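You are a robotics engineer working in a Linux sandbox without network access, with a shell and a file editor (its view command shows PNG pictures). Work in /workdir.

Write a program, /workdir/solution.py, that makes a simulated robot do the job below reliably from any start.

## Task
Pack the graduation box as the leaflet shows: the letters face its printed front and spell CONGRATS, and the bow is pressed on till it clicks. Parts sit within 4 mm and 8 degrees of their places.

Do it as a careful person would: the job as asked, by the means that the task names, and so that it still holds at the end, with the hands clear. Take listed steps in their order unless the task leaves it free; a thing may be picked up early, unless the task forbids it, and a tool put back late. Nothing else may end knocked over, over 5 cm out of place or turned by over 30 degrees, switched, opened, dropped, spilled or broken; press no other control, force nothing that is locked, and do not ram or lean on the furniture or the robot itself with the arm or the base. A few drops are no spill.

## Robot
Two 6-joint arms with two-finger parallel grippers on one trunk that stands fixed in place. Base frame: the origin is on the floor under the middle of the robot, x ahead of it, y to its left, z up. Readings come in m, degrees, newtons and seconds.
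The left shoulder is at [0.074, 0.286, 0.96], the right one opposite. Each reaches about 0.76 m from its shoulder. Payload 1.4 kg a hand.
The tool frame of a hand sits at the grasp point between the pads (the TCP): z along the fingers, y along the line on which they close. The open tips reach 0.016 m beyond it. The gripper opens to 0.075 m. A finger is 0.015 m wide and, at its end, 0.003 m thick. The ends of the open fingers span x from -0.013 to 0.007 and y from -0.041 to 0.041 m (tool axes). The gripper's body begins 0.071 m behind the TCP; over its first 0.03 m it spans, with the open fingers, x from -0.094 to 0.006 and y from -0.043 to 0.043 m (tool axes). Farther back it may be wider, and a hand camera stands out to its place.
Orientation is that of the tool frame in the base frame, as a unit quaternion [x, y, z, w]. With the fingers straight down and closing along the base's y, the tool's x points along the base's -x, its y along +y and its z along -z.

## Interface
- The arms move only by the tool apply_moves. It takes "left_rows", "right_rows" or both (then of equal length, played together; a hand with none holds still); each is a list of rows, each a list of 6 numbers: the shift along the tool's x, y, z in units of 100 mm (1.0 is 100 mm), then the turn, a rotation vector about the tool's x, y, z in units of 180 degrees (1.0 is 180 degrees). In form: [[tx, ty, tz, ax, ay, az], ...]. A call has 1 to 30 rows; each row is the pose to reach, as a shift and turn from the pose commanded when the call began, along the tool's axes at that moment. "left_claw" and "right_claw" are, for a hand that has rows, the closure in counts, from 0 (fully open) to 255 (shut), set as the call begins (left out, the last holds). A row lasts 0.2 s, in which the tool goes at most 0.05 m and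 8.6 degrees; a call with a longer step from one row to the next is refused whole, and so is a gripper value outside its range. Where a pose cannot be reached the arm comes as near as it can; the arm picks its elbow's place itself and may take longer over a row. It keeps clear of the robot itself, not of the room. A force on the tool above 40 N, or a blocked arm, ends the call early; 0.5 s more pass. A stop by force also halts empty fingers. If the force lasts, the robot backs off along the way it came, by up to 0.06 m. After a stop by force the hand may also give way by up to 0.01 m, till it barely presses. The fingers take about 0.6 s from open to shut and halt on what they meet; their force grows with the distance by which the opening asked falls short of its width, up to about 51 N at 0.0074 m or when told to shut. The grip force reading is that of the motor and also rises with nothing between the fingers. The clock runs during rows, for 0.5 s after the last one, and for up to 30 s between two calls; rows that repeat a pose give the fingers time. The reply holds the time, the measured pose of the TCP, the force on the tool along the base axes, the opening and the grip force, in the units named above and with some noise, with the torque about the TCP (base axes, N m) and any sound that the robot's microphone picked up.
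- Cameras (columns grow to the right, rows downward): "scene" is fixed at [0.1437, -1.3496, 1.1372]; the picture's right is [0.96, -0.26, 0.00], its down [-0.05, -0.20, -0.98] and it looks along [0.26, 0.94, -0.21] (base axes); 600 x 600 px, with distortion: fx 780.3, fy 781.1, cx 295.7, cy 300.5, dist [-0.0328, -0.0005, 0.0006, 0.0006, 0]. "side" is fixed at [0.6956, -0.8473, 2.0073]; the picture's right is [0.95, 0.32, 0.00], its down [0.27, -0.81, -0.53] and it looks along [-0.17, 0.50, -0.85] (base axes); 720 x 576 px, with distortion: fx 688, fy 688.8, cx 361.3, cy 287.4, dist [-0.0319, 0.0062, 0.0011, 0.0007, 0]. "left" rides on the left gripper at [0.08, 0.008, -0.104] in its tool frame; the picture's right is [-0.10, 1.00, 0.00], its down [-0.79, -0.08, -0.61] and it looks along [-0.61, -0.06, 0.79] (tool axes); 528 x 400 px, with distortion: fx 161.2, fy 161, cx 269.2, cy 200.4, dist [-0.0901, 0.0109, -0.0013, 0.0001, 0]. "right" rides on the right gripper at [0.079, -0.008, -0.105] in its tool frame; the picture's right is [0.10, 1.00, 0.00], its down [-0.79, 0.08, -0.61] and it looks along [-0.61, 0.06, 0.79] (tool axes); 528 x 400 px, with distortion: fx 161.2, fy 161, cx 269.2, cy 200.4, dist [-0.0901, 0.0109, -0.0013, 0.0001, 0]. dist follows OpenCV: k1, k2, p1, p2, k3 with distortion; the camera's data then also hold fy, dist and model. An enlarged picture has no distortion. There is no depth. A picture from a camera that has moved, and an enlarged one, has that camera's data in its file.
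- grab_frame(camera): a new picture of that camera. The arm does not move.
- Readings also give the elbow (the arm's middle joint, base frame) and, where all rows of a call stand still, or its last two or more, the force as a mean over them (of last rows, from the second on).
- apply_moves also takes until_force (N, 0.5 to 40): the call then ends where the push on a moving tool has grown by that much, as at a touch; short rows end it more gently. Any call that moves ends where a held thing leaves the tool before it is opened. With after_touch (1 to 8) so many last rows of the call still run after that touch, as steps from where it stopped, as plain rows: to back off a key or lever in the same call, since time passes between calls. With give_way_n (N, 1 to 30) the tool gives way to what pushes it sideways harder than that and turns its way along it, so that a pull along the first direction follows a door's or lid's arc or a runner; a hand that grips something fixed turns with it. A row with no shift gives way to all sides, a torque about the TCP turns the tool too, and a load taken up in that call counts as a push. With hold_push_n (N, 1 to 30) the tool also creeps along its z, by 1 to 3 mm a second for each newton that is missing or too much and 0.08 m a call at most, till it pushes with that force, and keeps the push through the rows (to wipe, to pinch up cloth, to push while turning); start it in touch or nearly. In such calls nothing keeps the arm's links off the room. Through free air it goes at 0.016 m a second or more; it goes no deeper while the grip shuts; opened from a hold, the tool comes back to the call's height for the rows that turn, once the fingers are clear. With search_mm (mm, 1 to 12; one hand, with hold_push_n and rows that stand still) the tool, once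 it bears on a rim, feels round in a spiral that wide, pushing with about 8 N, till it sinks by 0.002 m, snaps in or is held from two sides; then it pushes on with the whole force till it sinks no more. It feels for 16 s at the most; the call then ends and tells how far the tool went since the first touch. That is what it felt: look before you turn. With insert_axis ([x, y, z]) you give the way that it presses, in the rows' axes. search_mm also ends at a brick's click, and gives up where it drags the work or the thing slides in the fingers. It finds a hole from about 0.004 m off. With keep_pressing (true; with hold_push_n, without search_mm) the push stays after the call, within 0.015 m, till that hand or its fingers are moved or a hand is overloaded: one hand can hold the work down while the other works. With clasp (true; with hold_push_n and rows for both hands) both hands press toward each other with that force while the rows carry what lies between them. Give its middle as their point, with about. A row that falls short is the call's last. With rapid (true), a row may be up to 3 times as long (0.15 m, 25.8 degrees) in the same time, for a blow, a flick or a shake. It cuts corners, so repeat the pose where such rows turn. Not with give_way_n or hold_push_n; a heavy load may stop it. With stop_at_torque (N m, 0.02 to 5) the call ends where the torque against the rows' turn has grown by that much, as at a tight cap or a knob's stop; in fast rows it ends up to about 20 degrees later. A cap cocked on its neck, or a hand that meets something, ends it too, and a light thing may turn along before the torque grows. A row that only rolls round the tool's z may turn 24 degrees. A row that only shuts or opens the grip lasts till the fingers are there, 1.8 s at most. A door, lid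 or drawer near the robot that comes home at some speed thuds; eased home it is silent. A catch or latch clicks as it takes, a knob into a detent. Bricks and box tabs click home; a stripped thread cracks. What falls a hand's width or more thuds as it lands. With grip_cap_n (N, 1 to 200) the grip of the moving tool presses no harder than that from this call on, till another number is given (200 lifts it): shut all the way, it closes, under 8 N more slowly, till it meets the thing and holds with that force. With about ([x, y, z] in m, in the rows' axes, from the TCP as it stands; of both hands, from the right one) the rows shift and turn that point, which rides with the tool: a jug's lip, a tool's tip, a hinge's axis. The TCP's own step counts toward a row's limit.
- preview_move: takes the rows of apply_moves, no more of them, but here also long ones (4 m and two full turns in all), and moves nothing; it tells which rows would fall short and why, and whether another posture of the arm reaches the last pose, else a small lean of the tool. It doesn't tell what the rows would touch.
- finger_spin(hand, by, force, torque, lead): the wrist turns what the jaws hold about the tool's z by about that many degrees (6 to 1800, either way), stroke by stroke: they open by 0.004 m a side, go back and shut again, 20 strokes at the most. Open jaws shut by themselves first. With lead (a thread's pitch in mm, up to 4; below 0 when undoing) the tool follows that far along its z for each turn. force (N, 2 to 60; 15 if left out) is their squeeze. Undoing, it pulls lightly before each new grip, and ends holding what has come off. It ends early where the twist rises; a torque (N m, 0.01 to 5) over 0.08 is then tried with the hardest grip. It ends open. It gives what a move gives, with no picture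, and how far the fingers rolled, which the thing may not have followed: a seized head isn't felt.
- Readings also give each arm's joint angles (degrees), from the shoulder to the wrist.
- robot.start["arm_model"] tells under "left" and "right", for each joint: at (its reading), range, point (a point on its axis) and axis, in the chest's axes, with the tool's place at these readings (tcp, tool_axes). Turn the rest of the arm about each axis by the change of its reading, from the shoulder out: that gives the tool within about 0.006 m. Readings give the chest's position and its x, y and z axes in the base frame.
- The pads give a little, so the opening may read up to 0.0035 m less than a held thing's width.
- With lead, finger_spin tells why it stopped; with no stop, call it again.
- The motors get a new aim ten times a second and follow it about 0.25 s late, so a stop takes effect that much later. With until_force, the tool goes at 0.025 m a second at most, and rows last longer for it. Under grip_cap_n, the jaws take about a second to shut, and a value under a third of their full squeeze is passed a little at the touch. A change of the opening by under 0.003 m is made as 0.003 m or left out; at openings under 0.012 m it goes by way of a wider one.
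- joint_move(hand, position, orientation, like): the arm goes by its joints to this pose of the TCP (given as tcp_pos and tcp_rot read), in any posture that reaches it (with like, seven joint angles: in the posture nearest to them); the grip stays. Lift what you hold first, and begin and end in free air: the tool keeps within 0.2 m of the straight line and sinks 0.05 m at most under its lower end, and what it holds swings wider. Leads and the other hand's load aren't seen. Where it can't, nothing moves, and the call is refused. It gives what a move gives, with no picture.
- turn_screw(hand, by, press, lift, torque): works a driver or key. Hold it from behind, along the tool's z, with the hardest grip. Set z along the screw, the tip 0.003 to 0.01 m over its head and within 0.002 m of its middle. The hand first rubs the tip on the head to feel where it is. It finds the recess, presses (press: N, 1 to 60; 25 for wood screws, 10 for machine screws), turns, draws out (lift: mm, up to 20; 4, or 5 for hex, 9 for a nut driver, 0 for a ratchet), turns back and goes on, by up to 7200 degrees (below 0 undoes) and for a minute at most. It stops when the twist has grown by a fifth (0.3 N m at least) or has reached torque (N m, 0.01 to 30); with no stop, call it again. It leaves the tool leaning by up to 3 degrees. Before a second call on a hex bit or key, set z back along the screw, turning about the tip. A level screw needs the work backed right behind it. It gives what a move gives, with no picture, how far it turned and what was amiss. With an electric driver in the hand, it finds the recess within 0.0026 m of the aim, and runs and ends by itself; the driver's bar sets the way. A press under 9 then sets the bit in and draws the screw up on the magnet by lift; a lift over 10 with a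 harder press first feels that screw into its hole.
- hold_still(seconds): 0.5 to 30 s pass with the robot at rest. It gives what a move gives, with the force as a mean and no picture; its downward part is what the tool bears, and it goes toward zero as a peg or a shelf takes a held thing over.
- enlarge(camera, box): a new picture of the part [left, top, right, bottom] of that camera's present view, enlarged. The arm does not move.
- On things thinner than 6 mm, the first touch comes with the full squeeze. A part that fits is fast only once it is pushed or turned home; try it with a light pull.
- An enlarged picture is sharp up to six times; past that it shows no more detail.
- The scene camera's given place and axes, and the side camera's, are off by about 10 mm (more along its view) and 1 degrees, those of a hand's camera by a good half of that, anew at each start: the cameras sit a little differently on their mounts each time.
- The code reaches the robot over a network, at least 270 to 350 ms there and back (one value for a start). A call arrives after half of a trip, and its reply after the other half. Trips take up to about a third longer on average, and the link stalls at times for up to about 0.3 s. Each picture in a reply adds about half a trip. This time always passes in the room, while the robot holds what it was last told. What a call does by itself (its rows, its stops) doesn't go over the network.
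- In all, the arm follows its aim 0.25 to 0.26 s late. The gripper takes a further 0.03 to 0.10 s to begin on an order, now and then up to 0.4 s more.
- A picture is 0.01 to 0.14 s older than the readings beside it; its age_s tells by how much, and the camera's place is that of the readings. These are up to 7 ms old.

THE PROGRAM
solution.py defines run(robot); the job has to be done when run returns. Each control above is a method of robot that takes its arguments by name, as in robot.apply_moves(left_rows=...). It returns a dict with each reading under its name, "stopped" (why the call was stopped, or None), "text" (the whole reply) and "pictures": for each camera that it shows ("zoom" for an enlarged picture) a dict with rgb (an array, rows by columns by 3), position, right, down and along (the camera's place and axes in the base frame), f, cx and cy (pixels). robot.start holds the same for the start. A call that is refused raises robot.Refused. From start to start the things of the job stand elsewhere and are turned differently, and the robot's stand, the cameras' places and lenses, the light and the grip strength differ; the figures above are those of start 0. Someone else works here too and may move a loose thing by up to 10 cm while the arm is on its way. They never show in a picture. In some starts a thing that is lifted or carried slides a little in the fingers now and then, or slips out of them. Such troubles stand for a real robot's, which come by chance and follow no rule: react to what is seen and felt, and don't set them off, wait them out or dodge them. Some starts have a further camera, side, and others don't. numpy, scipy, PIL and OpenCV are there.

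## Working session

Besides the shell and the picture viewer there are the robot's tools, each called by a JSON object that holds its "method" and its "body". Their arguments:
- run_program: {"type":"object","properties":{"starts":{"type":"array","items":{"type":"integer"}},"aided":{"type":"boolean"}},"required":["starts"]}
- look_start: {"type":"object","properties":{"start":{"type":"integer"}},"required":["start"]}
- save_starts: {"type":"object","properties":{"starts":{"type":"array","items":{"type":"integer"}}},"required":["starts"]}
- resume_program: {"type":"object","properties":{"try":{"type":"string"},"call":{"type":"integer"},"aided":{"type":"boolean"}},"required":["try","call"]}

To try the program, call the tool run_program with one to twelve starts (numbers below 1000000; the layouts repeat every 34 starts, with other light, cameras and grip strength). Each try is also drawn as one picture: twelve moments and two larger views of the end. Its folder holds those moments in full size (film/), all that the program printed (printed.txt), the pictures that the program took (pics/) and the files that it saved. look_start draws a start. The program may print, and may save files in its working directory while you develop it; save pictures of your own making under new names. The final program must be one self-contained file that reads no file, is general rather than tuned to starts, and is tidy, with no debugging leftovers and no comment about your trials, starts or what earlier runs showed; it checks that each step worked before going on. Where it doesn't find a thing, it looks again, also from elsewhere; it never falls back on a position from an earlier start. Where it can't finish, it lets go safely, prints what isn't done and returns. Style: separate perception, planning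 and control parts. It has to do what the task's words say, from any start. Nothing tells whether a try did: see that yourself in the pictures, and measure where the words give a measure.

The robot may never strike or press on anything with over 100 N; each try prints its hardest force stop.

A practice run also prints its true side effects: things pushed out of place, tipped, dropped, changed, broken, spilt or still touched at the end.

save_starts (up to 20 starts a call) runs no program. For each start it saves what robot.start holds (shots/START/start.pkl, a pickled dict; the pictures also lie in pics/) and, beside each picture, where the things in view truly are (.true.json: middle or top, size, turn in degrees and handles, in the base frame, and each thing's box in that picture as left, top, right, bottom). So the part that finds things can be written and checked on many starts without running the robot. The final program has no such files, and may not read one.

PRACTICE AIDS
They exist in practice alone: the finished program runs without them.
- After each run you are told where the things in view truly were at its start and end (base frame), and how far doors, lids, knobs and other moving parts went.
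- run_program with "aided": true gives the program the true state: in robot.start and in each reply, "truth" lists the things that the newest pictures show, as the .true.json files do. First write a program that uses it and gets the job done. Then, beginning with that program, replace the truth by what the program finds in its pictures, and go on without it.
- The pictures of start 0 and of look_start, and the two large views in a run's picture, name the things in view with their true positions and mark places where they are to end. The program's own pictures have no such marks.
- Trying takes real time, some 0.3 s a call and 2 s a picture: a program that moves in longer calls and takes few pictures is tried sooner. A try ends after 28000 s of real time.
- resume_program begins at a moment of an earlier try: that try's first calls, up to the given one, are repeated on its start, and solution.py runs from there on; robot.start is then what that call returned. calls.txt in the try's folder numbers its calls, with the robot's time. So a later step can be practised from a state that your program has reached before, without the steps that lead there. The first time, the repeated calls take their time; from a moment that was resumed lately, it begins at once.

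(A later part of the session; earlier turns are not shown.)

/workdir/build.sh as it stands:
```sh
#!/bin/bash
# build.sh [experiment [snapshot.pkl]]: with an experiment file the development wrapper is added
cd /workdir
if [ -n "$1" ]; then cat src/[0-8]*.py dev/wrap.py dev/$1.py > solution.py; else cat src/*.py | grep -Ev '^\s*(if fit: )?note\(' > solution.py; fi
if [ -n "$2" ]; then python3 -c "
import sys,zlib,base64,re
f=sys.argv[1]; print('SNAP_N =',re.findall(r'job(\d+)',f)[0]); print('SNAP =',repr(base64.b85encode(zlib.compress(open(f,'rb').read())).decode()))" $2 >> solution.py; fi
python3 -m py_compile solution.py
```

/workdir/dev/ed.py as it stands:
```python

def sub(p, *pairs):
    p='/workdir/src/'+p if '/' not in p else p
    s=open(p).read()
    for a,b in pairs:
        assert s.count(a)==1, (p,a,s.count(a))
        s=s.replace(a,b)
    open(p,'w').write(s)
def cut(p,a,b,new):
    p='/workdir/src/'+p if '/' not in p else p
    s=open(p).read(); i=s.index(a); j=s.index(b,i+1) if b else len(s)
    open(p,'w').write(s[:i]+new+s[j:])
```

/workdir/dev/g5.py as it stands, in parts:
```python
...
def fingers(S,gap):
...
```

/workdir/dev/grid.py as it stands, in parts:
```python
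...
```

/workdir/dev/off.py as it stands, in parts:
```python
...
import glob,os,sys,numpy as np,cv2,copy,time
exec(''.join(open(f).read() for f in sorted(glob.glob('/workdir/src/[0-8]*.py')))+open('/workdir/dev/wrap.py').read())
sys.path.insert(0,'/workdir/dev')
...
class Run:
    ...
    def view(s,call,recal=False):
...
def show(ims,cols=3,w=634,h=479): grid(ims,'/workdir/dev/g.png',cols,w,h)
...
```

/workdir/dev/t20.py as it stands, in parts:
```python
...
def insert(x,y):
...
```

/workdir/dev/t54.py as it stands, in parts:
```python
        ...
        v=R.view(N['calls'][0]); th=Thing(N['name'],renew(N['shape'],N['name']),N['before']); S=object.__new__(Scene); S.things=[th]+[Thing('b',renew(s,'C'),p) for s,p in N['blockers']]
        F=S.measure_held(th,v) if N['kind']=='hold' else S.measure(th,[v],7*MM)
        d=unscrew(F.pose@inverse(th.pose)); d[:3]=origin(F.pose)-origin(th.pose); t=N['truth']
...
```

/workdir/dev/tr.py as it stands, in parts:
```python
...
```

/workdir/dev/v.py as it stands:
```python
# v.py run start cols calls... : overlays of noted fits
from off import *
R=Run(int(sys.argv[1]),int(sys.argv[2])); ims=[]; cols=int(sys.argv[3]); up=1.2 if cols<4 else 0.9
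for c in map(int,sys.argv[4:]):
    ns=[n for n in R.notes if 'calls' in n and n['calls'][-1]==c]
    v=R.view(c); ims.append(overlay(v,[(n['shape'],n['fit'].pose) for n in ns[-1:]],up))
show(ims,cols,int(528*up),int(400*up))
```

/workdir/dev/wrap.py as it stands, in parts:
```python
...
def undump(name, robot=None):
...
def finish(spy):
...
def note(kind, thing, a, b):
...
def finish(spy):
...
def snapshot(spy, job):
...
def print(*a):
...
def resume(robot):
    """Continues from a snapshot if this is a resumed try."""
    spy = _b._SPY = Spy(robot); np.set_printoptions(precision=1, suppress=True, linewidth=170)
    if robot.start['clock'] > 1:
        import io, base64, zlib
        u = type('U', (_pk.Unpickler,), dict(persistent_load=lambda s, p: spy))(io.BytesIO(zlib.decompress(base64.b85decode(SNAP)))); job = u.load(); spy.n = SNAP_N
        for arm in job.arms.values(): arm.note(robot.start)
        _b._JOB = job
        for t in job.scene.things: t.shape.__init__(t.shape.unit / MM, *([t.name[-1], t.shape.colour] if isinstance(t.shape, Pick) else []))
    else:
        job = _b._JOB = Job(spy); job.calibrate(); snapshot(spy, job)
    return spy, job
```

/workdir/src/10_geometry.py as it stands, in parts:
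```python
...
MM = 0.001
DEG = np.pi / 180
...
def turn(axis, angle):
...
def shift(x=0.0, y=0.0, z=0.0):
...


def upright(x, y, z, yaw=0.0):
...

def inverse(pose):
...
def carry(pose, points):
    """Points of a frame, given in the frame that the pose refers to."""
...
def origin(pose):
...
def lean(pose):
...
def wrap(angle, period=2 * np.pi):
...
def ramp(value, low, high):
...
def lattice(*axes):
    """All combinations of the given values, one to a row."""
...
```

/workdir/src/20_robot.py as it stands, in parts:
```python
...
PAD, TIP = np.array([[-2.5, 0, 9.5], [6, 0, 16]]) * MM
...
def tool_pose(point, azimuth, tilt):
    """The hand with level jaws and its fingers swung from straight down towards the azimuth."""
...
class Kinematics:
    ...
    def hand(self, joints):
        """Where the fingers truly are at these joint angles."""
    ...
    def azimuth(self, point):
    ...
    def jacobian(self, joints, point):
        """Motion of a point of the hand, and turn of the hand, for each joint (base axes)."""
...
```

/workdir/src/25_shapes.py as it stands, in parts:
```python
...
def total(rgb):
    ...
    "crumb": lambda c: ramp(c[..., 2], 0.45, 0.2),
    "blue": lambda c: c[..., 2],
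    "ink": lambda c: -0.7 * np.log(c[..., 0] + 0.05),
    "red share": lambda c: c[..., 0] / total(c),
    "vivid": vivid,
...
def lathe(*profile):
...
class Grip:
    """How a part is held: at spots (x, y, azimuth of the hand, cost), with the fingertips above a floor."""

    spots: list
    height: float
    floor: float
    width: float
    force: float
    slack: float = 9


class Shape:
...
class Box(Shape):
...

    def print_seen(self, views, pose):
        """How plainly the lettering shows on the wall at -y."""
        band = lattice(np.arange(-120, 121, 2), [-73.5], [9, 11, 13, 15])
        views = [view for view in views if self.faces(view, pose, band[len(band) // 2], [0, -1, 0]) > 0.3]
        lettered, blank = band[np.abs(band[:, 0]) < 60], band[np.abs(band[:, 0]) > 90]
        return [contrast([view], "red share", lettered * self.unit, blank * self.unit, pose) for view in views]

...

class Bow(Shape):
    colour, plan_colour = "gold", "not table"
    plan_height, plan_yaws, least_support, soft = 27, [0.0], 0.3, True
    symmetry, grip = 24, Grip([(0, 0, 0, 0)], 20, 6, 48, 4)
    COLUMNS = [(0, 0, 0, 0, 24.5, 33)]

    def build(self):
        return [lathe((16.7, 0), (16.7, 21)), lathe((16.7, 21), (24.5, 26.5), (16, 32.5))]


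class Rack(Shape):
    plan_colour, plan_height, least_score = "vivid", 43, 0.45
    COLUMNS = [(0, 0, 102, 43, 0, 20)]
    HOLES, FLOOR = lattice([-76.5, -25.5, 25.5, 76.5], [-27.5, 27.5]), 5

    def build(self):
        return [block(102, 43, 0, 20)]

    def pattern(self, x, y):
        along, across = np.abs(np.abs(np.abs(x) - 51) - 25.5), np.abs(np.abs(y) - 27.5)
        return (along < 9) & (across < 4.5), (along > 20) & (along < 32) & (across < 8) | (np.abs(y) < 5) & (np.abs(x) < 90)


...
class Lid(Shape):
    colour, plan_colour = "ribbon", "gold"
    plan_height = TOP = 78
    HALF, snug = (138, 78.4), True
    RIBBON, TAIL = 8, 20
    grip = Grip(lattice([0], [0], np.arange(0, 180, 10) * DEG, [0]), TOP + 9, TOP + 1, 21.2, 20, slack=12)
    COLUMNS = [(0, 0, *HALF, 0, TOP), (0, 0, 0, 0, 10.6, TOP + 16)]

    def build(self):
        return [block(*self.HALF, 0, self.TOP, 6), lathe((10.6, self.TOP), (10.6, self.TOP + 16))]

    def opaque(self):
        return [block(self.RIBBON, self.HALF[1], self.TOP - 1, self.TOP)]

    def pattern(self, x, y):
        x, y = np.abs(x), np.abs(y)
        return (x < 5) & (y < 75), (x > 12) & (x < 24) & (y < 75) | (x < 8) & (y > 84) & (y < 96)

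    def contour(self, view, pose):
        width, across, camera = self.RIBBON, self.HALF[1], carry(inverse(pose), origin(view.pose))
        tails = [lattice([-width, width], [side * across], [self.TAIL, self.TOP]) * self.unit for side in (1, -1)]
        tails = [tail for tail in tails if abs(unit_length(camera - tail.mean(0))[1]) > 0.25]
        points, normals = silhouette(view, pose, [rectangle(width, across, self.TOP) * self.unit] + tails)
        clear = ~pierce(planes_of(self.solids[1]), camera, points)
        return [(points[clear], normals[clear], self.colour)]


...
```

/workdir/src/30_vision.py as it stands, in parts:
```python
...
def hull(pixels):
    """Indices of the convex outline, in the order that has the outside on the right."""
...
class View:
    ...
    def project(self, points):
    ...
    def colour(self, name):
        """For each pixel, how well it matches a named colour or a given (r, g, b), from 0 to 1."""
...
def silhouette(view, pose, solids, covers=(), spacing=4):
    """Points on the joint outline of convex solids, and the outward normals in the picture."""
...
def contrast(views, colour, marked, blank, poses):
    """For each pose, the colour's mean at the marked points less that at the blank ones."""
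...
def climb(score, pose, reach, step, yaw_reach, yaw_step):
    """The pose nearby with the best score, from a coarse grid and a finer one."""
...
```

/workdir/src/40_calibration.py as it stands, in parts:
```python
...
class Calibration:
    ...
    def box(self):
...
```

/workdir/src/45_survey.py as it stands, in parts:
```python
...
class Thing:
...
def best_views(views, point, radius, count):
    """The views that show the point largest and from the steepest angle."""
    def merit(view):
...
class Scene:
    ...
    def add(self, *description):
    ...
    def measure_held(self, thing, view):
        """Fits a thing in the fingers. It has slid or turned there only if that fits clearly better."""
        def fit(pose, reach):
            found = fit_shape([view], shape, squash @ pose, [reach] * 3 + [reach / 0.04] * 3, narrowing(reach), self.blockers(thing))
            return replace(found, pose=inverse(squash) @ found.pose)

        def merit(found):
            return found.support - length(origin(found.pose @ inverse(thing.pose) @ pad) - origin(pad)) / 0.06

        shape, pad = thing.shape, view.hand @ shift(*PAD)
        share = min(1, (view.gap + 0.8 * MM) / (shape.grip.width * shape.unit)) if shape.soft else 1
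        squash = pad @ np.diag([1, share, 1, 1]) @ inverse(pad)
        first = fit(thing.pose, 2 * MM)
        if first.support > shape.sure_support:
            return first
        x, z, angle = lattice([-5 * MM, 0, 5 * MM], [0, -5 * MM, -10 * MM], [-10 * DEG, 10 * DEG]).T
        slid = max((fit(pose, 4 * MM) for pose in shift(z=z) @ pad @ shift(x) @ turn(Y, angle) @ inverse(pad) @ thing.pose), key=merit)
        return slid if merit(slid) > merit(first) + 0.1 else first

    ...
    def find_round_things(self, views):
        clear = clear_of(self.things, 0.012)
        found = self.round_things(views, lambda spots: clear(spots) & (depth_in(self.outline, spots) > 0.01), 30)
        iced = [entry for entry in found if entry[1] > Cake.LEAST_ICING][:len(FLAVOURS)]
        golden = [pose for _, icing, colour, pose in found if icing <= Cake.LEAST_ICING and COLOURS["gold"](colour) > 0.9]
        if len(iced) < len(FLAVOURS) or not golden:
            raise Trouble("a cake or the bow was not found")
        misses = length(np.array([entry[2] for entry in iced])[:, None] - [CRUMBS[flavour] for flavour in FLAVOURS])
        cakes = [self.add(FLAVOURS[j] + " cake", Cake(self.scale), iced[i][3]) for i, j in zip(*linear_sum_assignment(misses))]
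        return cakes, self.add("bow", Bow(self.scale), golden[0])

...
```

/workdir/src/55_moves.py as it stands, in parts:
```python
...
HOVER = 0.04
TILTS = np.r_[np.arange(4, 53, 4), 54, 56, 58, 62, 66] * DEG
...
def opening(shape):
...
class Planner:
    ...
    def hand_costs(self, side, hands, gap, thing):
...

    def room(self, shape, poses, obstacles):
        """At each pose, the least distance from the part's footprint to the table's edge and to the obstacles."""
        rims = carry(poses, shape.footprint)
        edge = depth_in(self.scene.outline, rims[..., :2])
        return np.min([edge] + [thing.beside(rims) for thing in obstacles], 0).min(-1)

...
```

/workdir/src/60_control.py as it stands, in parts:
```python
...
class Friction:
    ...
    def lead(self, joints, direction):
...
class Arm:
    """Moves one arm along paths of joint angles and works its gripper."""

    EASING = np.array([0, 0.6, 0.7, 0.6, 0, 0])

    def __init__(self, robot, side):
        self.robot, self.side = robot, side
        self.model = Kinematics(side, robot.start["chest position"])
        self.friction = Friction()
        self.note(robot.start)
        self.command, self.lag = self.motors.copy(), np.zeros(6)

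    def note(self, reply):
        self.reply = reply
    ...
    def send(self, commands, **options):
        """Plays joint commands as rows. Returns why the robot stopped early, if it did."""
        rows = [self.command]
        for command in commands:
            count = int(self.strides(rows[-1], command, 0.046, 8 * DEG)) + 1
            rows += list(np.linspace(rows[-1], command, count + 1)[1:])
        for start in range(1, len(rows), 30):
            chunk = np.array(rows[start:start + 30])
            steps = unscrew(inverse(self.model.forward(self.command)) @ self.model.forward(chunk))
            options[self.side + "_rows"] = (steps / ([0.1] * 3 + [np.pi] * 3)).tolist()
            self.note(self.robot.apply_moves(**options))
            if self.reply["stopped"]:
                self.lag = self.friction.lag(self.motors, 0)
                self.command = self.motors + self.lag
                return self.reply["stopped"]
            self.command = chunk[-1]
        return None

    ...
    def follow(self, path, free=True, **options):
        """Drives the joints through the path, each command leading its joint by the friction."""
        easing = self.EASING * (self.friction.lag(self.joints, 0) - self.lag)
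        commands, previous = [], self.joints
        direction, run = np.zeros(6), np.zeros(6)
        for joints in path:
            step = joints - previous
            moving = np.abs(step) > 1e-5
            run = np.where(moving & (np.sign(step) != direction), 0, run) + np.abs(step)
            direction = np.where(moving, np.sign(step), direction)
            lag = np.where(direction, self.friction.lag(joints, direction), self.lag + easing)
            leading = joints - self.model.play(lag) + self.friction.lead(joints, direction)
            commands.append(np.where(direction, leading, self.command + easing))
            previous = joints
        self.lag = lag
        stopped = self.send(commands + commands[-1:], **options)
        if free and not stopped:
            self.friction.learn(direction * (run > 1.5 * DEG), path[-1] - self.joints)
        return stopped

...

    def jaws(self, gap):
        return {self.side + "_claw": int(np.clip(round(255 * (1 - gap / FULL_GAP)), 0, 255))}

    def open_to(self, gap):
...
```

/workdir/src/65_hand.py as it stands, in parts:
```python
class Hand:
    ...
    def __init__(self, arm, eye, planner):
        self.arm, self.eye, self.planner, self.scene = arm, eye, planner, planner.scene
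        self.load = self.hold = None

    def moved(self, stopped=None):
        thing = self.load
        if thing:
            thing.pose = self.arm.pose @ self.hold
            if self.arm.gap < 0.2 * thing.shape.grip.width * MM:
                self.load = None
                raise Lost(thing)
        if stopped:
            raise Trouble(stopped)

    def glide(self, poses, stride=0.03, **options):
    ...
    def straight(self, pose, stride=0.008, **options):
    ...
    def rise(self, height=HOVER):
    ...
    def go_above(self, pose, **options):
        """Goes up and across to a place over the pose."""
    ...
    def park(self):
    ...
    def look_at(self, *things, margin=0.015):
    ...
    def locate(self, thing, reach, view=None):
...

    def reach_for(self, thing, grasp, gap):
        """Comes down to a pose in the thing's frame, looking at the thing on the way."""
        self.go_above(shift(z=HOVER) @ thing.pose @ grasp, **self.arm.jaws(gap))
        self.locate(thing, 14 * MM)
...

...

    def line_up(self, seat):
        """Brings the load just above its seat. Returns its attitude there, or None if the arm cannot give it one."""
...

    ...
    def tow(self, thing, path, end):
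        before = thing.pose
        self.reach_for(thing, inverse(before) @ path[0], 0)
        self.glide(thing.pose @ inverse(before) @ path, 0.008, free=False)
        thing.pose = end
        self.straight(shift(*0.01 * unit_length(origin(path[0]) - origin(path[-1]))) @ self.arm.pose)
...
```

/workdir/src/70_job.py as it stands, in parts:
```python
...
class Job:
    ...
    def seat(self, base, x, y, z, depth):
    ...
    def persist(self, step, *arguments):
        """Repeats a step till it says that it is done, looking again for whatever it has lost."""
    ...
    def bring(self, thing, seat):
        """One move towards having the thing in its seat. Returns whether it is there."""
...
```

View /workdir/dev/g.png

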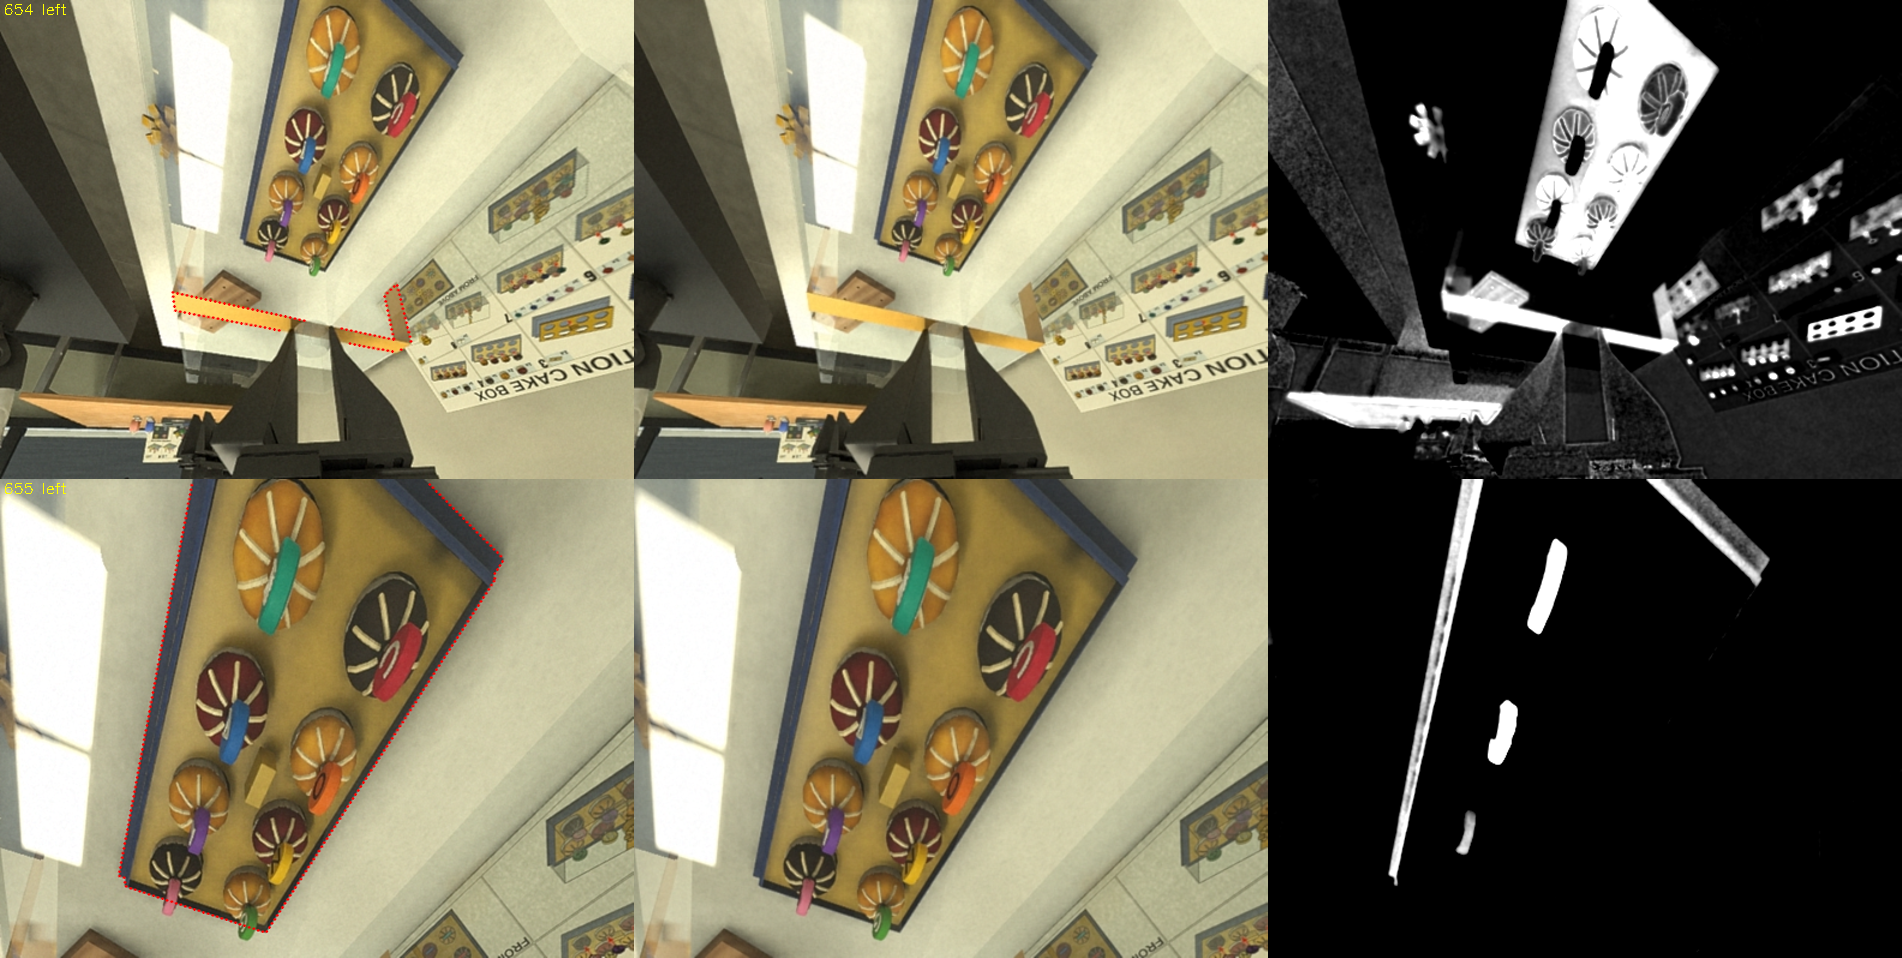

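```bash
cd /workdir/dev && python3 - <<'E'
from ed import *
sub('25_shapes.py',('''    "blue": lambda c: c[..., 2],\n''','''    "blue": lambda c: c[..., 2],\n    "dark": lambda c: -np.log(total(c)),\n'''),
('''    def print_seen(self''','''    def veil(self):
        """Through the lid its colour is washed out, and glare may hide parts of it."""
        self.colour, self.least_support = "dark", 0.35

    def print_seen(self'''))
sub('60_control.py',('''    def jaws(self''','''    def push(self, joints, point, forces):
        """From these joint angles, bears straight down at a point of the hand with one force after another."""
        torques = -self.model.jacobian(joints, point)[2]
        rest = joints + self.friction.lead(joints, np.sign(torques) * (np.abs(torques) > 0.1))
        return self.send([rest + force * torques / self.STIFFNESS for force in forces])

    def jaws(self'''),("    EASING = np.array([0, 0.6, 0.7, 0.6, 0, 0])\n","    EASING = np.array([0, 0.6, 0.7, 0.6, 0, 0])\n    STIFFNESS = np.array([80, 80, 80, 10, 10, 10])\n"))
E
cat > x8.py <<'E'
def run(robot):
    import traceback
    try:
        spy, job = resume(robot); scene = job.scene; box = scene.box; box.shape.veil()
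        job.persist(job.bring, scene.lid, job.seat(box, 0, 0, Box.FLOOR, 22))
        job.bring(scene.bow, job.seat(scene.lid, 0, 0, Lid.TOP + 4, 12))
    except Trouble as e: _b.print('TROUBLE', e)
    except Exception as e: print(traceback.format_exc()); _b.print('CRASH', repr(e)[:100])
    finally: finish(_b._SPY); snapshot(_b._SPY, _b._JOB)
E
cd ..; ./build.sh x8 runs/032_start46/job584.pkl; grep -n -i "stiff\|kp" dev/*.py notes* 2>/dev/null | head -8 | cut -c1-200
```

```text
dev/e2.py:5:def lookpose(h,p,dist,tilt,daz=0,roll=0,ray=(-0.35,0,0.937)):
dev/e2.py:22:                T=lookpose(h,p,rng.uniform(0.2,0.36),rng.uniform(-10,45),rng.uniform(-50,50),rng.uniform(-50,50),(rng.uniform(-.45,0.1),rng.uniform(-.3,.3),1))
```

{"method": "resume_program", "body": {"try": "032_start46", "call": 584, "aided": true}}

```text
start 46: the program ran to its end; ended at 1212 s after 70 calls; force stops 0; side effects: none; picture: runs/034_start46/film.png
truly, at the start (base frame, m): graduation gift box middle [0.423, -0.09, 0.752], turned -93.0 degrees; card insert middle [0.598, -0.406, 0.757], turned -8.0 degrees; chocolate bite cake middle [0.313, 0.147, 0.76], turned -104.0 degrees; lemon bite cake middle [0.283, 0.466, 0.76], turned 104.0 degrees; red velvet bite cake middle [0.226, -0.186, 0.76], turned 102.0 degrees; lemon bite cake middle [0.288, 0.065, 0.76], turned 174.0 degrees; lemon bite cake middle [0.242, 0.283, 0.76], turned 19.0 degrees; red velvet bite cake middle [0.276, 0.354, 0.76], turned -10.0 degrees; lemon bite cake middle [0.559, -0.056, 0.76], turned 84.0 degrees; chocolate bite cake middle [0.386, 0.393, 0.76], turned 8.0 degrees; red letter pick middle [0.266, -0.42, 0.772], turned -118.0 degrees; orange letter pick middle [0.289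, -0.491, 0.772], turned -118.0 degrees; yellow letter pick middle [0.314, -0.329, 0.772], turned -118.0 degrees; green letter pick middle [0.338, -0.4, 0.772], turned -118.0 degrees; teal letter pick middle [0.242, -0.466, 0.772], turned -118.0 degrees; blue letter pick middle [0.362, -0.354, 0.772], turned -118.0 degrees
truly, at the end (base frame, m): graduation gift box middle [0.423, -0.09, 0.752], turned -93.0 degrees; card insert middle [0.422, -0.09, 0.761], turned 87.0 degrees; chocolate bite cake middle [0.382, -0.18, 0.764], turned -130.0 degrees; lemon bite cake middle [0.394, 0.004, 0.764], turned 16.0 degrees; red velvet bite cake middle [0.454, -0.123, 0.764], turned 64.0 degrees; lemon bite cake middle [0.458, -0.062, 0.764], turned 154.0 degrees; lemon bite cake middle [0.386, -0.119, 0.764], turned 82.0 degrees; red velvet bite cake middle [0.389, -0.057, 0.764], turned -104.0 degrees; lemon bite cake middle [0.449, -0.185, 0.764], turned 94.0 degrees; chocolate bite cake middle [0.461, 0.0, 0.764], turned -67.0 degrees; red letter pick middle [0.459, 0.0, 0.791], turned -94.0 degrees; orange letter pick middle [0.457, -0.063, 0.791], turned -94.0 degrees; yellow letter pick middle [0.453, -0.122, 0.791], turned -94.0 degrees; green letter pick middle [0.449, -0.185, 0.791], turned -93.0 degrees; teal letter pick middle [0.392, 0.004, 0.791], turned -93.0 degrees; blue letter pick middle [0.389, -0.057, 0.791], turned -93.0 degrees
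TROUBLE the bow is not where it was
```

```bash
cd /workdir; cat runs/034*/out.txt | cut -c1-130 | head -60
```

```text
== lid left tilt 28 cost 1.9
[589] locate  lid        sup 0.97 n 114 d   0.7   4.9   0.7 |  -0.3  -0.2   1.5
[591] locate  lid        sup 0.96 n 102 d  -1.6  -0.2   0.5 |  -0.1  -0.1  -0.1
[593] down    lid        err  -0.7   1.0   0.9 |   0.0   0.3   0.0 gap 44.6 grip 0.2 F  -0.8  -0.1   3.4 J3 80
[595] locate  lid        sup 0.96 n  97 d  -0.6   0.2   0.1 |  -0.1  -0.1  -0.3
[596] gripped lid        err   0.1   0.5   0.7 |   0.0   0.1   0.3 gap 21.5 grip 15.9 F   0.6   0.0   1.0 J3 80
[600] hold    lid        sup 0.88 n 102 d   0.1  -0.1   0.5 |  -0.4   0.4  -0.3
[601] locate  box        sup 1.00 n 222 d   1.2  -0.0   2.2 |  -0.0   0.0  -0.1 | truth   1.9   2.9   2.6 yaw 88.9
[601] miss    lid        max 42.8 z 145.5 152.2
[602] hover   lid        err  -3.5   0.4  -7.0 |   0.1   0.9   0.3 gap 21.1 grip 16.4 F   0.2   0.6  -0.1 J3 65
[604] hold    lid        sup 0.88 n 103 d   0.1  -0.6   0.4 |  -0.7   0.2  -0.7
[605] locate  box        sup 0.65 n 156 d  -0.6  -0.6  -2.5 |   0.3  -0.0   0.2 | truth   1.3   2.2   0.1 yaw 89.1
[605] miss    lid        max 6.2 z  -5.5  -3.4
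[607] hover   lid        err  -3.2   0.2  -4.4 |   0.1   1.0  -0.2 gap 21.1 grip 15.8 F   0.1   0.6  -0.6 J3 63
[609] hold    lid        sup 0.85 n 103 d   0.2  -0.7   0.4 |  -0.8  -0.0  -0.4
[610] locate  box        sup 0.66 n 160 d   0.1   0.0  -0.1 |   0.3   0.0   0.1 | truth   1.5   2.3   0.0 yaw 89.2
[610] miss    lid        max 5.9 z  -5.1  -3.3
[612] hover   lid        err  -3.7  -1.0  -6.1 |  -0.2   1.0  -0.4 gap 21.5 grip 16.5 F   0.6  -0.1   3.4 J3 62
[614] hold    lid        sup 0.85 n 103 d   1.8  -0.0   0.3 |  -0.1  -1.2  -0.5
[615] locate  box        sup 0.67 n 163 d   0.6  -0.0   0.0 |   0.4   0.3   0.2 | truth   2.1   2.2   0.0 yaw 89.5
[615] miss    lid        max 7.4 z  -7.4  -4.5
[617] hover   lid        err  -4.4   1.3  -3.8 |   0.1   1.2   0.2 gap 21.1 grip 16.8 F  -0.8   1.2   3.4 J3 60
[619] hold    lid        sup 0.88 n 102 d  -0.4  -0.7   0.2 |  -0.6   0.4  -0.8
[620] locate  box        sup 0.67 n 169 d  -0.4  -0.0   0.4 |   0.2   0.2  -0.2 | truth   1.7   2.2   0.4 yaw 89.3
[620] miss    lid        max 6.4 z  -6.3  -1.9
[621] seated  lid        err   0.1   0.2   4.2 |  -0.3  -0.1  -0.1 gap 21.5 grip 16.6 F   0.6   0.6   3.7 J3 63
[623] hold    lid        sup 0.85 n  92 d  -1.9  -1.1  -1.1 |  -0.2   0.7  -1.2
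[626] locate  lid        sup 0.71 n 115 d   1.1  -0.9   1.5 |  -0.2   0.3   0.8
[626] result  lid          2.3  -0.4   1.5 yaw -0.5 True
== bow right tilt 4 cost 0.1
[632] locate  bow        sup 0.50 n 124 d   0.3  -4.3   8.8 |   0.1  -0.1  -0.0
[634] locate  bow        sup 0.62 n 186 d  -1.3   0.6  -4.9 |   0.1  -0.2   1.5
[636] down    bow        err  -2.1  -0.3   0.5 |   0.0   0.4   0.0 gap 64.7 grip 0.0 F  -1.0   0.3   2.5 J3 126
[638] locate  bow        sup 0.67 n 195 d   0.2   0.4  -1.3 |   0.1  -0.2   2.2
[639] gripped bow        err  -2.4  -0.9   1.8 |  -0.1   0.4  -2.1 gap 43.6 grip 1.8 F  -0.1  -0.3   0.3 J3 126
[643] hold    bow        sup 0.46 n 114 d   0.6  -0.1  -0.9 |  -0.1  -2.3  -1.7
[644] locate  lid        sup 0.80 n  59 d  -0.3   2.6   3.8 |   0.1   0.1   0.4
[644] miss    bow        max 2.9 z  15.4  15.4
[645] hover   bow        err  -0.8   0.2   0.2 |   0.1   0.2  -0.1 gap 47.9 grip 7.4 F  -3.0  -0.6  -0.2 J3 68
[647] hold    bow        sup 0.40 n 135 d  -0.5  -0.0   0.7 |   0.8   1.3  -0.8
[648] locate  lid        sup 0.90 n  61 d  -0.9  -0.8  -0.1 |   0.1   0.1  -0.3
[648] miss    bow        max 0.4 z   0.6   0.6
[649] seated  bow        err  -2.2   0.1  -0.5 |   0.0   0.5  -0.0 gap 47.9 grip 7.4 F   1.5   1.3   0.8 J3 72
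[651] hold    bow        sup 0.24 n 129 d  -0.6  -0.1   1.8 |   2.8  -2.5  -1.1
[654] locate  bow        sup 0.23 n 198 d  -0.6  -0.5   1.7 |  -0.1   0.0  -1.9
```

```bash
cd /workdir/dev; python3 v.py 34 46 4 600 609 623 626 632 638 643 647 648 651 654 634
```

```text
(no output)
```

View /workdir/dev/g.png

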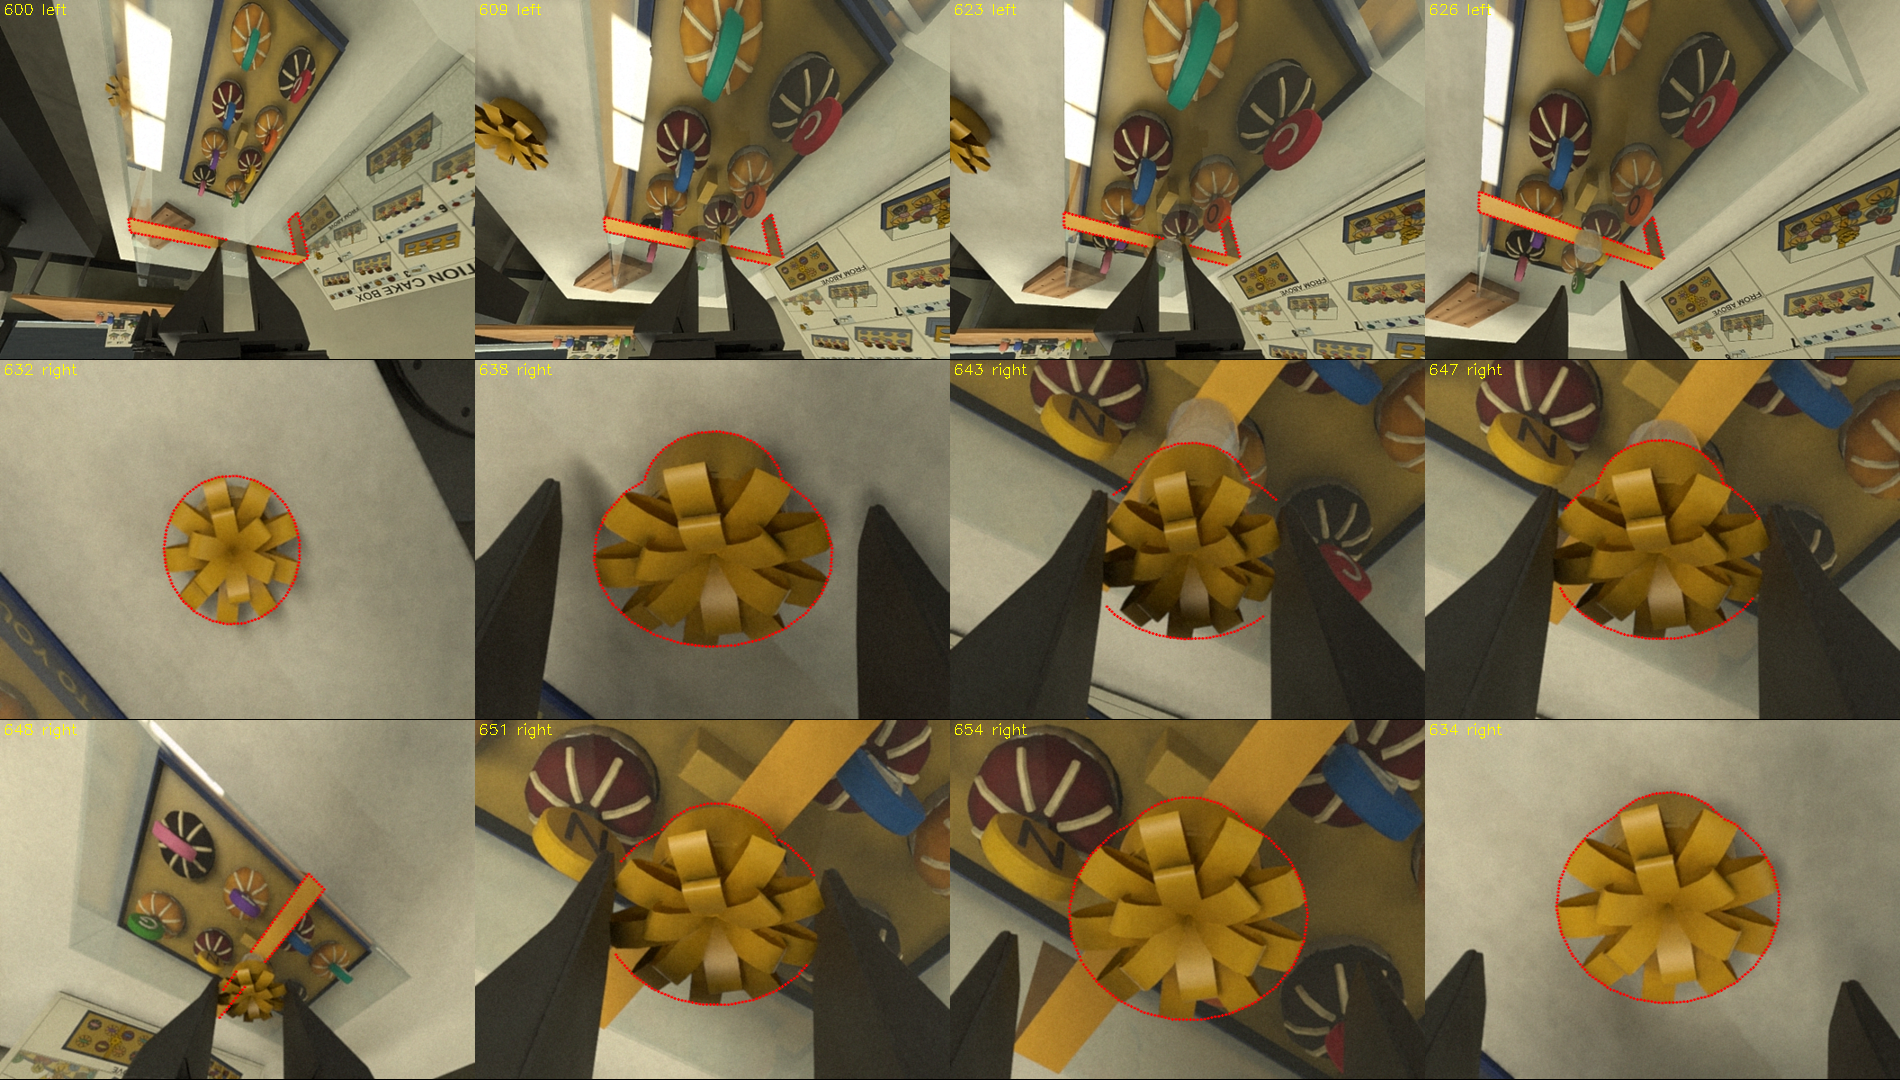

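```bash
cd /workdir/dev; cat > t59.py <<'E'
from off import *
from scipy.optimize import minimize
R=Run(34,46); NS={N['calls'][0]:N for N in R.notes if 'calls' in N}
cs=[632,634,638]; vs=[R.view(c) for c in cs]; p0=NS[638]['fit'].pose; job=undump(R.d+'/job626.pkl'); u=job.scene.bow.shape.unit; tz=job.scene.table
print(origin(p0),tz)
def solids(q):
    rc,zc,a,b,sl,w,cr,ch=q; t=np.arange(12)*np.pi/6; e=np.c_[a*np.cos(t),b*np.sin(t)]@np.array([[np.cos(sl*DEG),np.sin(sl*DEG)],[-np.sin(sl*DEG),np.cos(sl*DEG)]])+[rc,zc]
    loop=np.r_[np.insert(e,1,-w,1),np.insert(e,1,w,1)]
    return [lathe((cr,0),(cr,ch))]+list(carry(turn(Z,np.arange(9)*40*DEG),loop))+[lathe((5,21),(11,32))]
G=[cv2.resize(ramp(v.colour('ribbon'),.6,1.2),None,fx=2,fy=2) for v in vs]
def masks(x):
    out=[]
    for k,v in enumerate(vs):
        T=upright(p0[0,3]+(x[0]+x[11+3*k])*MM,p0[1,3]+(x[1]+x[12+3*k])*MM,tz+x[13+3*k]*MM,x[2]*DEG); m=np.zeros(G[k].shape,np.uint8)
        for s in solids(x[3:11]):
            px=(v.project(carry(T,s*u))[0]+.5)*2-.5; cv2.fillConvexPoly(m,np.round(px[hull(px)]*16).astype(np.int32),255,8,4)
        out.append(m/255)
    return out
def cost(x): return sum(np.abs(m-g)[100:700,200:860].sum()/g[100:700,200:860].sum() for m,g in zip(masks(x),G))+.003*np.sum(x[11:]**2)
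x=min((np.r_[0,0,y,13,25,11.5,4,15,4.2,16.7,21,np.zeros(9)] for y in range(0,40,3)),key=cost)
r=minimize(cost,x,method='Powell',options=dict(maxfev=2500,xtol=.05),bounds=[(a-d,a+d) for a,d in zip(x,[4,4,6,5,5,5,3,20,1,1,3]+[2]*9)]); print(cost(x),r.fun,r.x)
ims=[]
for v,m in zip(vs,masks(r.x)):
    im=cv2.resize(v.raw,None,fx=2,fy=2); cv2.drawContours(im,cv2.findContours(m.astype(np.uint8),1,1)[0],-1,(0,0,255),1); ims.append(im[100:700,200:860])
show(ims,3,550,500)
E
python3 t59.py
```

```text
[ 0.258 -0.101  0.744] 0.7409254529829885
0.43673145888377324 0.11004944958740825 [ 1.29   0.866  4.416 13.568 24.51  11.618  3.395 12.038  3.981 16.803 23.973  1.207 -0.166  0.141 -0.351  0.189  0.121 -0.181  0.455  0.002]
```

View /workdir/dev/g.png

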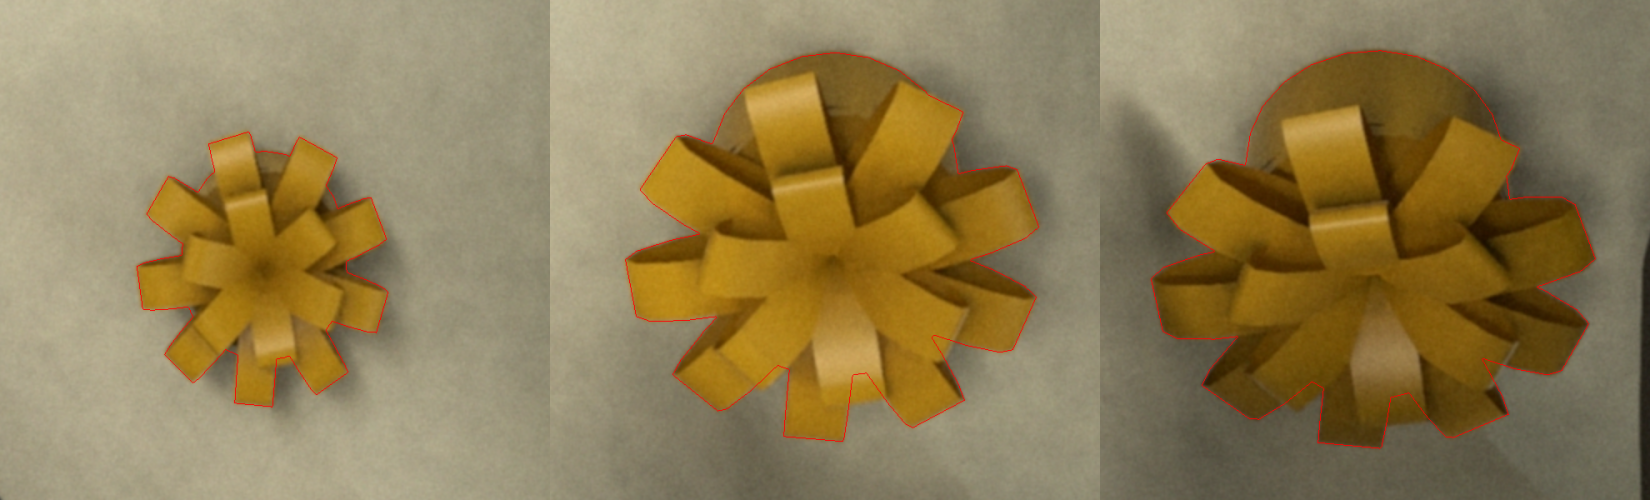

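```bash
cd /workdir/dev && python3 - <<'E'
from ed import *
cut('25_shapes.py','class Bow(Shape):','class Rack(Shape):','''class Bow(Shape):
    colour, plan_colour = "ribbon", "not table"
    plan_height, plan_yaws, least_score, least_support, soft = 27, [0.0], 0.25, 0.4, True
    symmetry, grip = 24, Grip([(0, 0, 0, 0)], 20, 6, 48, 4)
    COLUMNS = [(0, 0, 0, 0, 24.5, 33)]
    LOOP = np.array([[2, 22], [14.3, 21.2], [19.9, 22.8], [23.8, 24.9], [24.9, 26.9], [23.1, 28.3], [18.7, 28.6], [12.9, 27.8]])
    LOOPS = turn(Z, np.arange(9) * 40 * DEG)

    def build(self):
        loop = np.r_[np.insert(self.LOOP, 1, -4, 1), np.insert(self.LOOP, 1, 4, 1)]
        return [lathe((16.8, 0), (16.8, 22)), *carry(self.LOOPS, loop), lathe((10, 22), (16, 31), (15, 33))]

    def contour(self, view, pose):
        return [(*silhouette(view, pose, self.solids[:-1], self.solids[-1:]), self.colour)]

    def settle(self, views, pose, reach=12 * MM):
        tips = carry(self.LOOPS, lattice([20, 23], [-2.5, 2.5], [27])).reshape(-1, 3) * self.unit
        gaps = carry(self.LOOPS, [[21, 7.6, 26], [24, 8.7, 26], [28, -2, 26], [28, 2, 26]]).reshape(-1, 3) * self.unit
        return climb(lambda poses: contrast(views, self.colour, tips, gaps, poses), pose, reach, 1.5 * MM, 20 * DEG, 8 * DEG)


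''')
sub('25_shapes.py',("    slack: float = 9\n","    slack: float = 9\n    weight: float = 0\n"),("21.2, 20, slack=12)","21.2, 20, slack=12, weight=1.1)"))
sub('45_survey.py',('''        return cakes, self.add("bow", Bow(self.scale), golden[0])''','''        bow = Bow(self.scale)
        return cakes, self.add("bow", bow, bow.settle(best_views(views, carry(golden[0], [0, 0, 0.03]), 0.022, 1), golden[0]))'''))
cut('60_control.py','    def push(self','    def jaws(self','''    def sag(self, joints):
        """How far each joint gives way to one newton of weight at the fingertips."""
        return -self.model.jacobian(joints, TIP)[2] / self.STIFFNESS

    def bear(self, weight, rows=1):
        """Sets the commands against a weight in the hand. A negative one makes it press straight down."""
        last = self.command - (weight - self.weight) * self.sag(self.joints)
        self.weight = weight
        return self.send(list(np.linspace(self.command, last, rows + 1)[1:]) + [last] * 2)

''')
sub('60_control.py',("self.command, self.lag = self.motors.copy(), np.zeros(6)","self.command, self.lag, self.weight = self.motors.copy(), np.zeros(6), 0.0"),
("            commands.append(np.where(direction, leading,","            if self.weight:\n                leading -= self.weight * self.sag(joints)\n            commands.append(np.where(direction, leading,"),
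("                self.command = self.motors + self.lag\n","                self.command, self.weight = self.motors + self.lag, 0.0\n"))
cut('65_hand.py','    def reach_for(self','    def line_up(self','''    def track(self, thing, target, reach):
        """Looks at the thing. Returns the hand's target, moved as the thing turned out to have moved."""
        before = thing.pose
        self.locate(thing, reach)
        is_round = thing.shape.symmetry > 2
        return (shift(*origin(thing.pose) - origin(before)) if is_round else thing.pose @ inverse(before)) @ target

    def reach_for(self, thing, target, gap):
        """Comes down to a target at the thing, looking at the thing on the way. Returns the target as last seen."""
        self.go_above(shift(z=HOVER) @ target, **self.arm.jaws(gap))
        target = self.track(thing, target, 14 * MM)
        self.straight(shift(z=HOVER) @ target, 0.015)
        target = self.track(thing, target, 8 * MM)
        self.straight(shift(z=0.4 * HOVER) @ target)
        self.straight(target)
        note("down", thing, target, self.arm)
        self.arm.rest()
        return self.track(thing, target, 6 * MM)

    def take(self, thing, grasp):
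        arm = self.arm
        target = self.reach_for(thing, thing.pose @ grasp, opening(thing.shape))
        arm.grip(thing.shape.grip.force)
        note("gripped", thing, target, arm)
        centring = shift(y=-carry(inverse(arm.pose) @ target, PAD)[1])
        self.load, self.hold = thing, centring @ inverse(arm.pose) @ thing.pose
        self.usual_hold = self.hold
        self.moved()
        thing.base, arm.weight = None, thing.shape.grip.weight

    def check_hold(self):
        thing = self.load
        view = self.look_at(thing, margin=0.02)
        thing.pose = view.hand @ self.usual_hold
        fit, has_slid = self.scene.measure_held(thing, view)
        note("hold", thing, [view], fit)
        if fit.support > 0.8 * thing.shape.least_support:
            self.hold = inverse(view.hand) @ fit.pose
            if has_slid:
                self.usual_hold = self.hold
        self.moved()

''')
sub('45_survey.py',("            return first\n","            return first, False\n"),("return slid if merit(slid) > merit(first) + 0.1 else first","return (slid, True) if merit(slid) > merit(first) + 0.1 else (first, False)"),
('"""Fits a thing in the fingers. It has slid or turned there only if that fits clearly better."""','"""Fits a thing in the fingers, and tells whether it has slid there, as it has if that fits clearly better."""'))
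sub('65_hand.py',("self.load = self.hold = None","self.load = self.hold = self.usual_hold = None"),
("""        thing = self.load
        self.arm.open_to(""","""        thing = self.load
        if self.arm.weight:
            self.arm.bear(0)
        self.arm.open_to("""),
("""        before = thing.pose
        self.reach_for(thing, inverse(before) @ path[0], 0)
        self.glide(thing.pose @ inverse(before) @ path, 0.008, free=False)
""","""        self.glide(self.reach_for(thing, path[0], 0) @ inverse(path[0]) @ path, 0.008, free=False)
"""),("                self.load = None\n                raise","                self.load, self.arm.weight = None, 0.0\n                raise"))
sub('55_moves.py',("    def room(self","""    def pressing(self, thing):
        \"\"\"The arm that is to press on top of the thing with shut fingers, and the pose of its hand.\"\"\"
        top, choices = carry(thing.pose, [0, 0, thing.shape.height]), []
        for side, model in self.models.items():
            hands = tool_pose(top, model.azimuth(top), TILTS) @ shift(*-TIP)
            choices += zip(self.hand_costs(side, hands, 0, thing), itertools.repeat(side), hands)
        return min(choices, key=lambda choice: choice[0])[1:]

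    def room(self"""))
sub('/workdir/dev/t54.py',("S.measure_held(th,v) if","S.measure_held(th,v)[0] if"))
sub('/workdir/dev/wrap.py',("arm.note(robot.start)\n","arm.note(robot.start); arm.__dict__.setdefault('weight', 0.0)\n"))
E
python3 t54.py 34 46 locate,hold bow | cut -c1-100
cat > x8.py <<'E'
def run(robot):
    import traceback
    try:
        spy, job = resume(robot); scene = job.scene; box = scene.box; box.shape.veil()
        job.persist(job.bring, scene.lid, job.seat(box, 0, 0, Box.FLOOR, 22))
        job.bring(scene.bow, job.seat(scene.lid, 0, 0, Lid.TOP + 4, 12))
        side, pose = job.planner.pressing(scene.bow); h = job.hand(side); a = h.arm
        pose = h.reach_for(scene.bow, pose, 0); q0 = a.joints; print(side, 'tilt', (np.pi - lean(pose)) / DEG)
        for f in (2, 4, 8, 12, 16, 20, 25, 30, 15, 0):
            s = a.bear(-f, 3)
            print(f, s, 'tip', carry(inverse(scene.lid.pose) @ a.pose, TIP) / MM, 'dq', (a.joints - q0) / DEG, 'lead', (a.command - a.motors) / DEG, a.reply[side + '_force'], a.reply[side + '_moment'], [(k, v) for k, v in a.reply.items() if not k.startswith(('left', 'right', 'chest', 'text', 'truth', 'clock'))])
        h.rise(); h.locate(scene.bow, 7 * MM); h.locate(scene.lid, 7 * MM); print(origin(inverse(scene.lid.pose) @ scene.bow.pose) / MM); h.park()
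    except Trouble as e: _b.print('TROUBLE', e)
    except Exception as e: print(traceback.format_exc()); _b.print('CRASH', repr(e)[:100])
    finally: finish(_b._SPY); snapshot(_b._SPY, _b._JOB)
E
cd ..; ./build.sh x8 runs/032_start46/job584.pkl
```

```text
[632] locate bow sup 0.50 -> 0.99 n 178   1.7  -3.0   1.1 |  -0.1  -0.0   4.3 | None
[634] locate bow sup 0.62 -> 0.99 n 241  -0.4   1.6  -8.2 |  -0.2   0.1   4.3 | None
[638] locate bow sup 0.67 -> 0.99 n 233   1.0   1.4  -3.6 |  -0.2   0.1   2.8 | None
[643] hold bow sup 0.46 -> 0.79 n 144   1.2   0.3  -2.5 |  -0.5   0.4   1.3 | None
[647] hold bow sup 0.40 -> 0.94 n 169   0.2   0.3  -1.2 |  -0.0   2.7   2.9 | None
[651] hold bow sup 0.24 -> 0.95 n 174   1.3   1.0  -1.6 |   0.7  -0.3   4.1 | None
[654] locate bow sup 0.23 -> 0.94 n 255   1.2   0.6  -2.2 |  -0.2   0.3   5.0 | None
```

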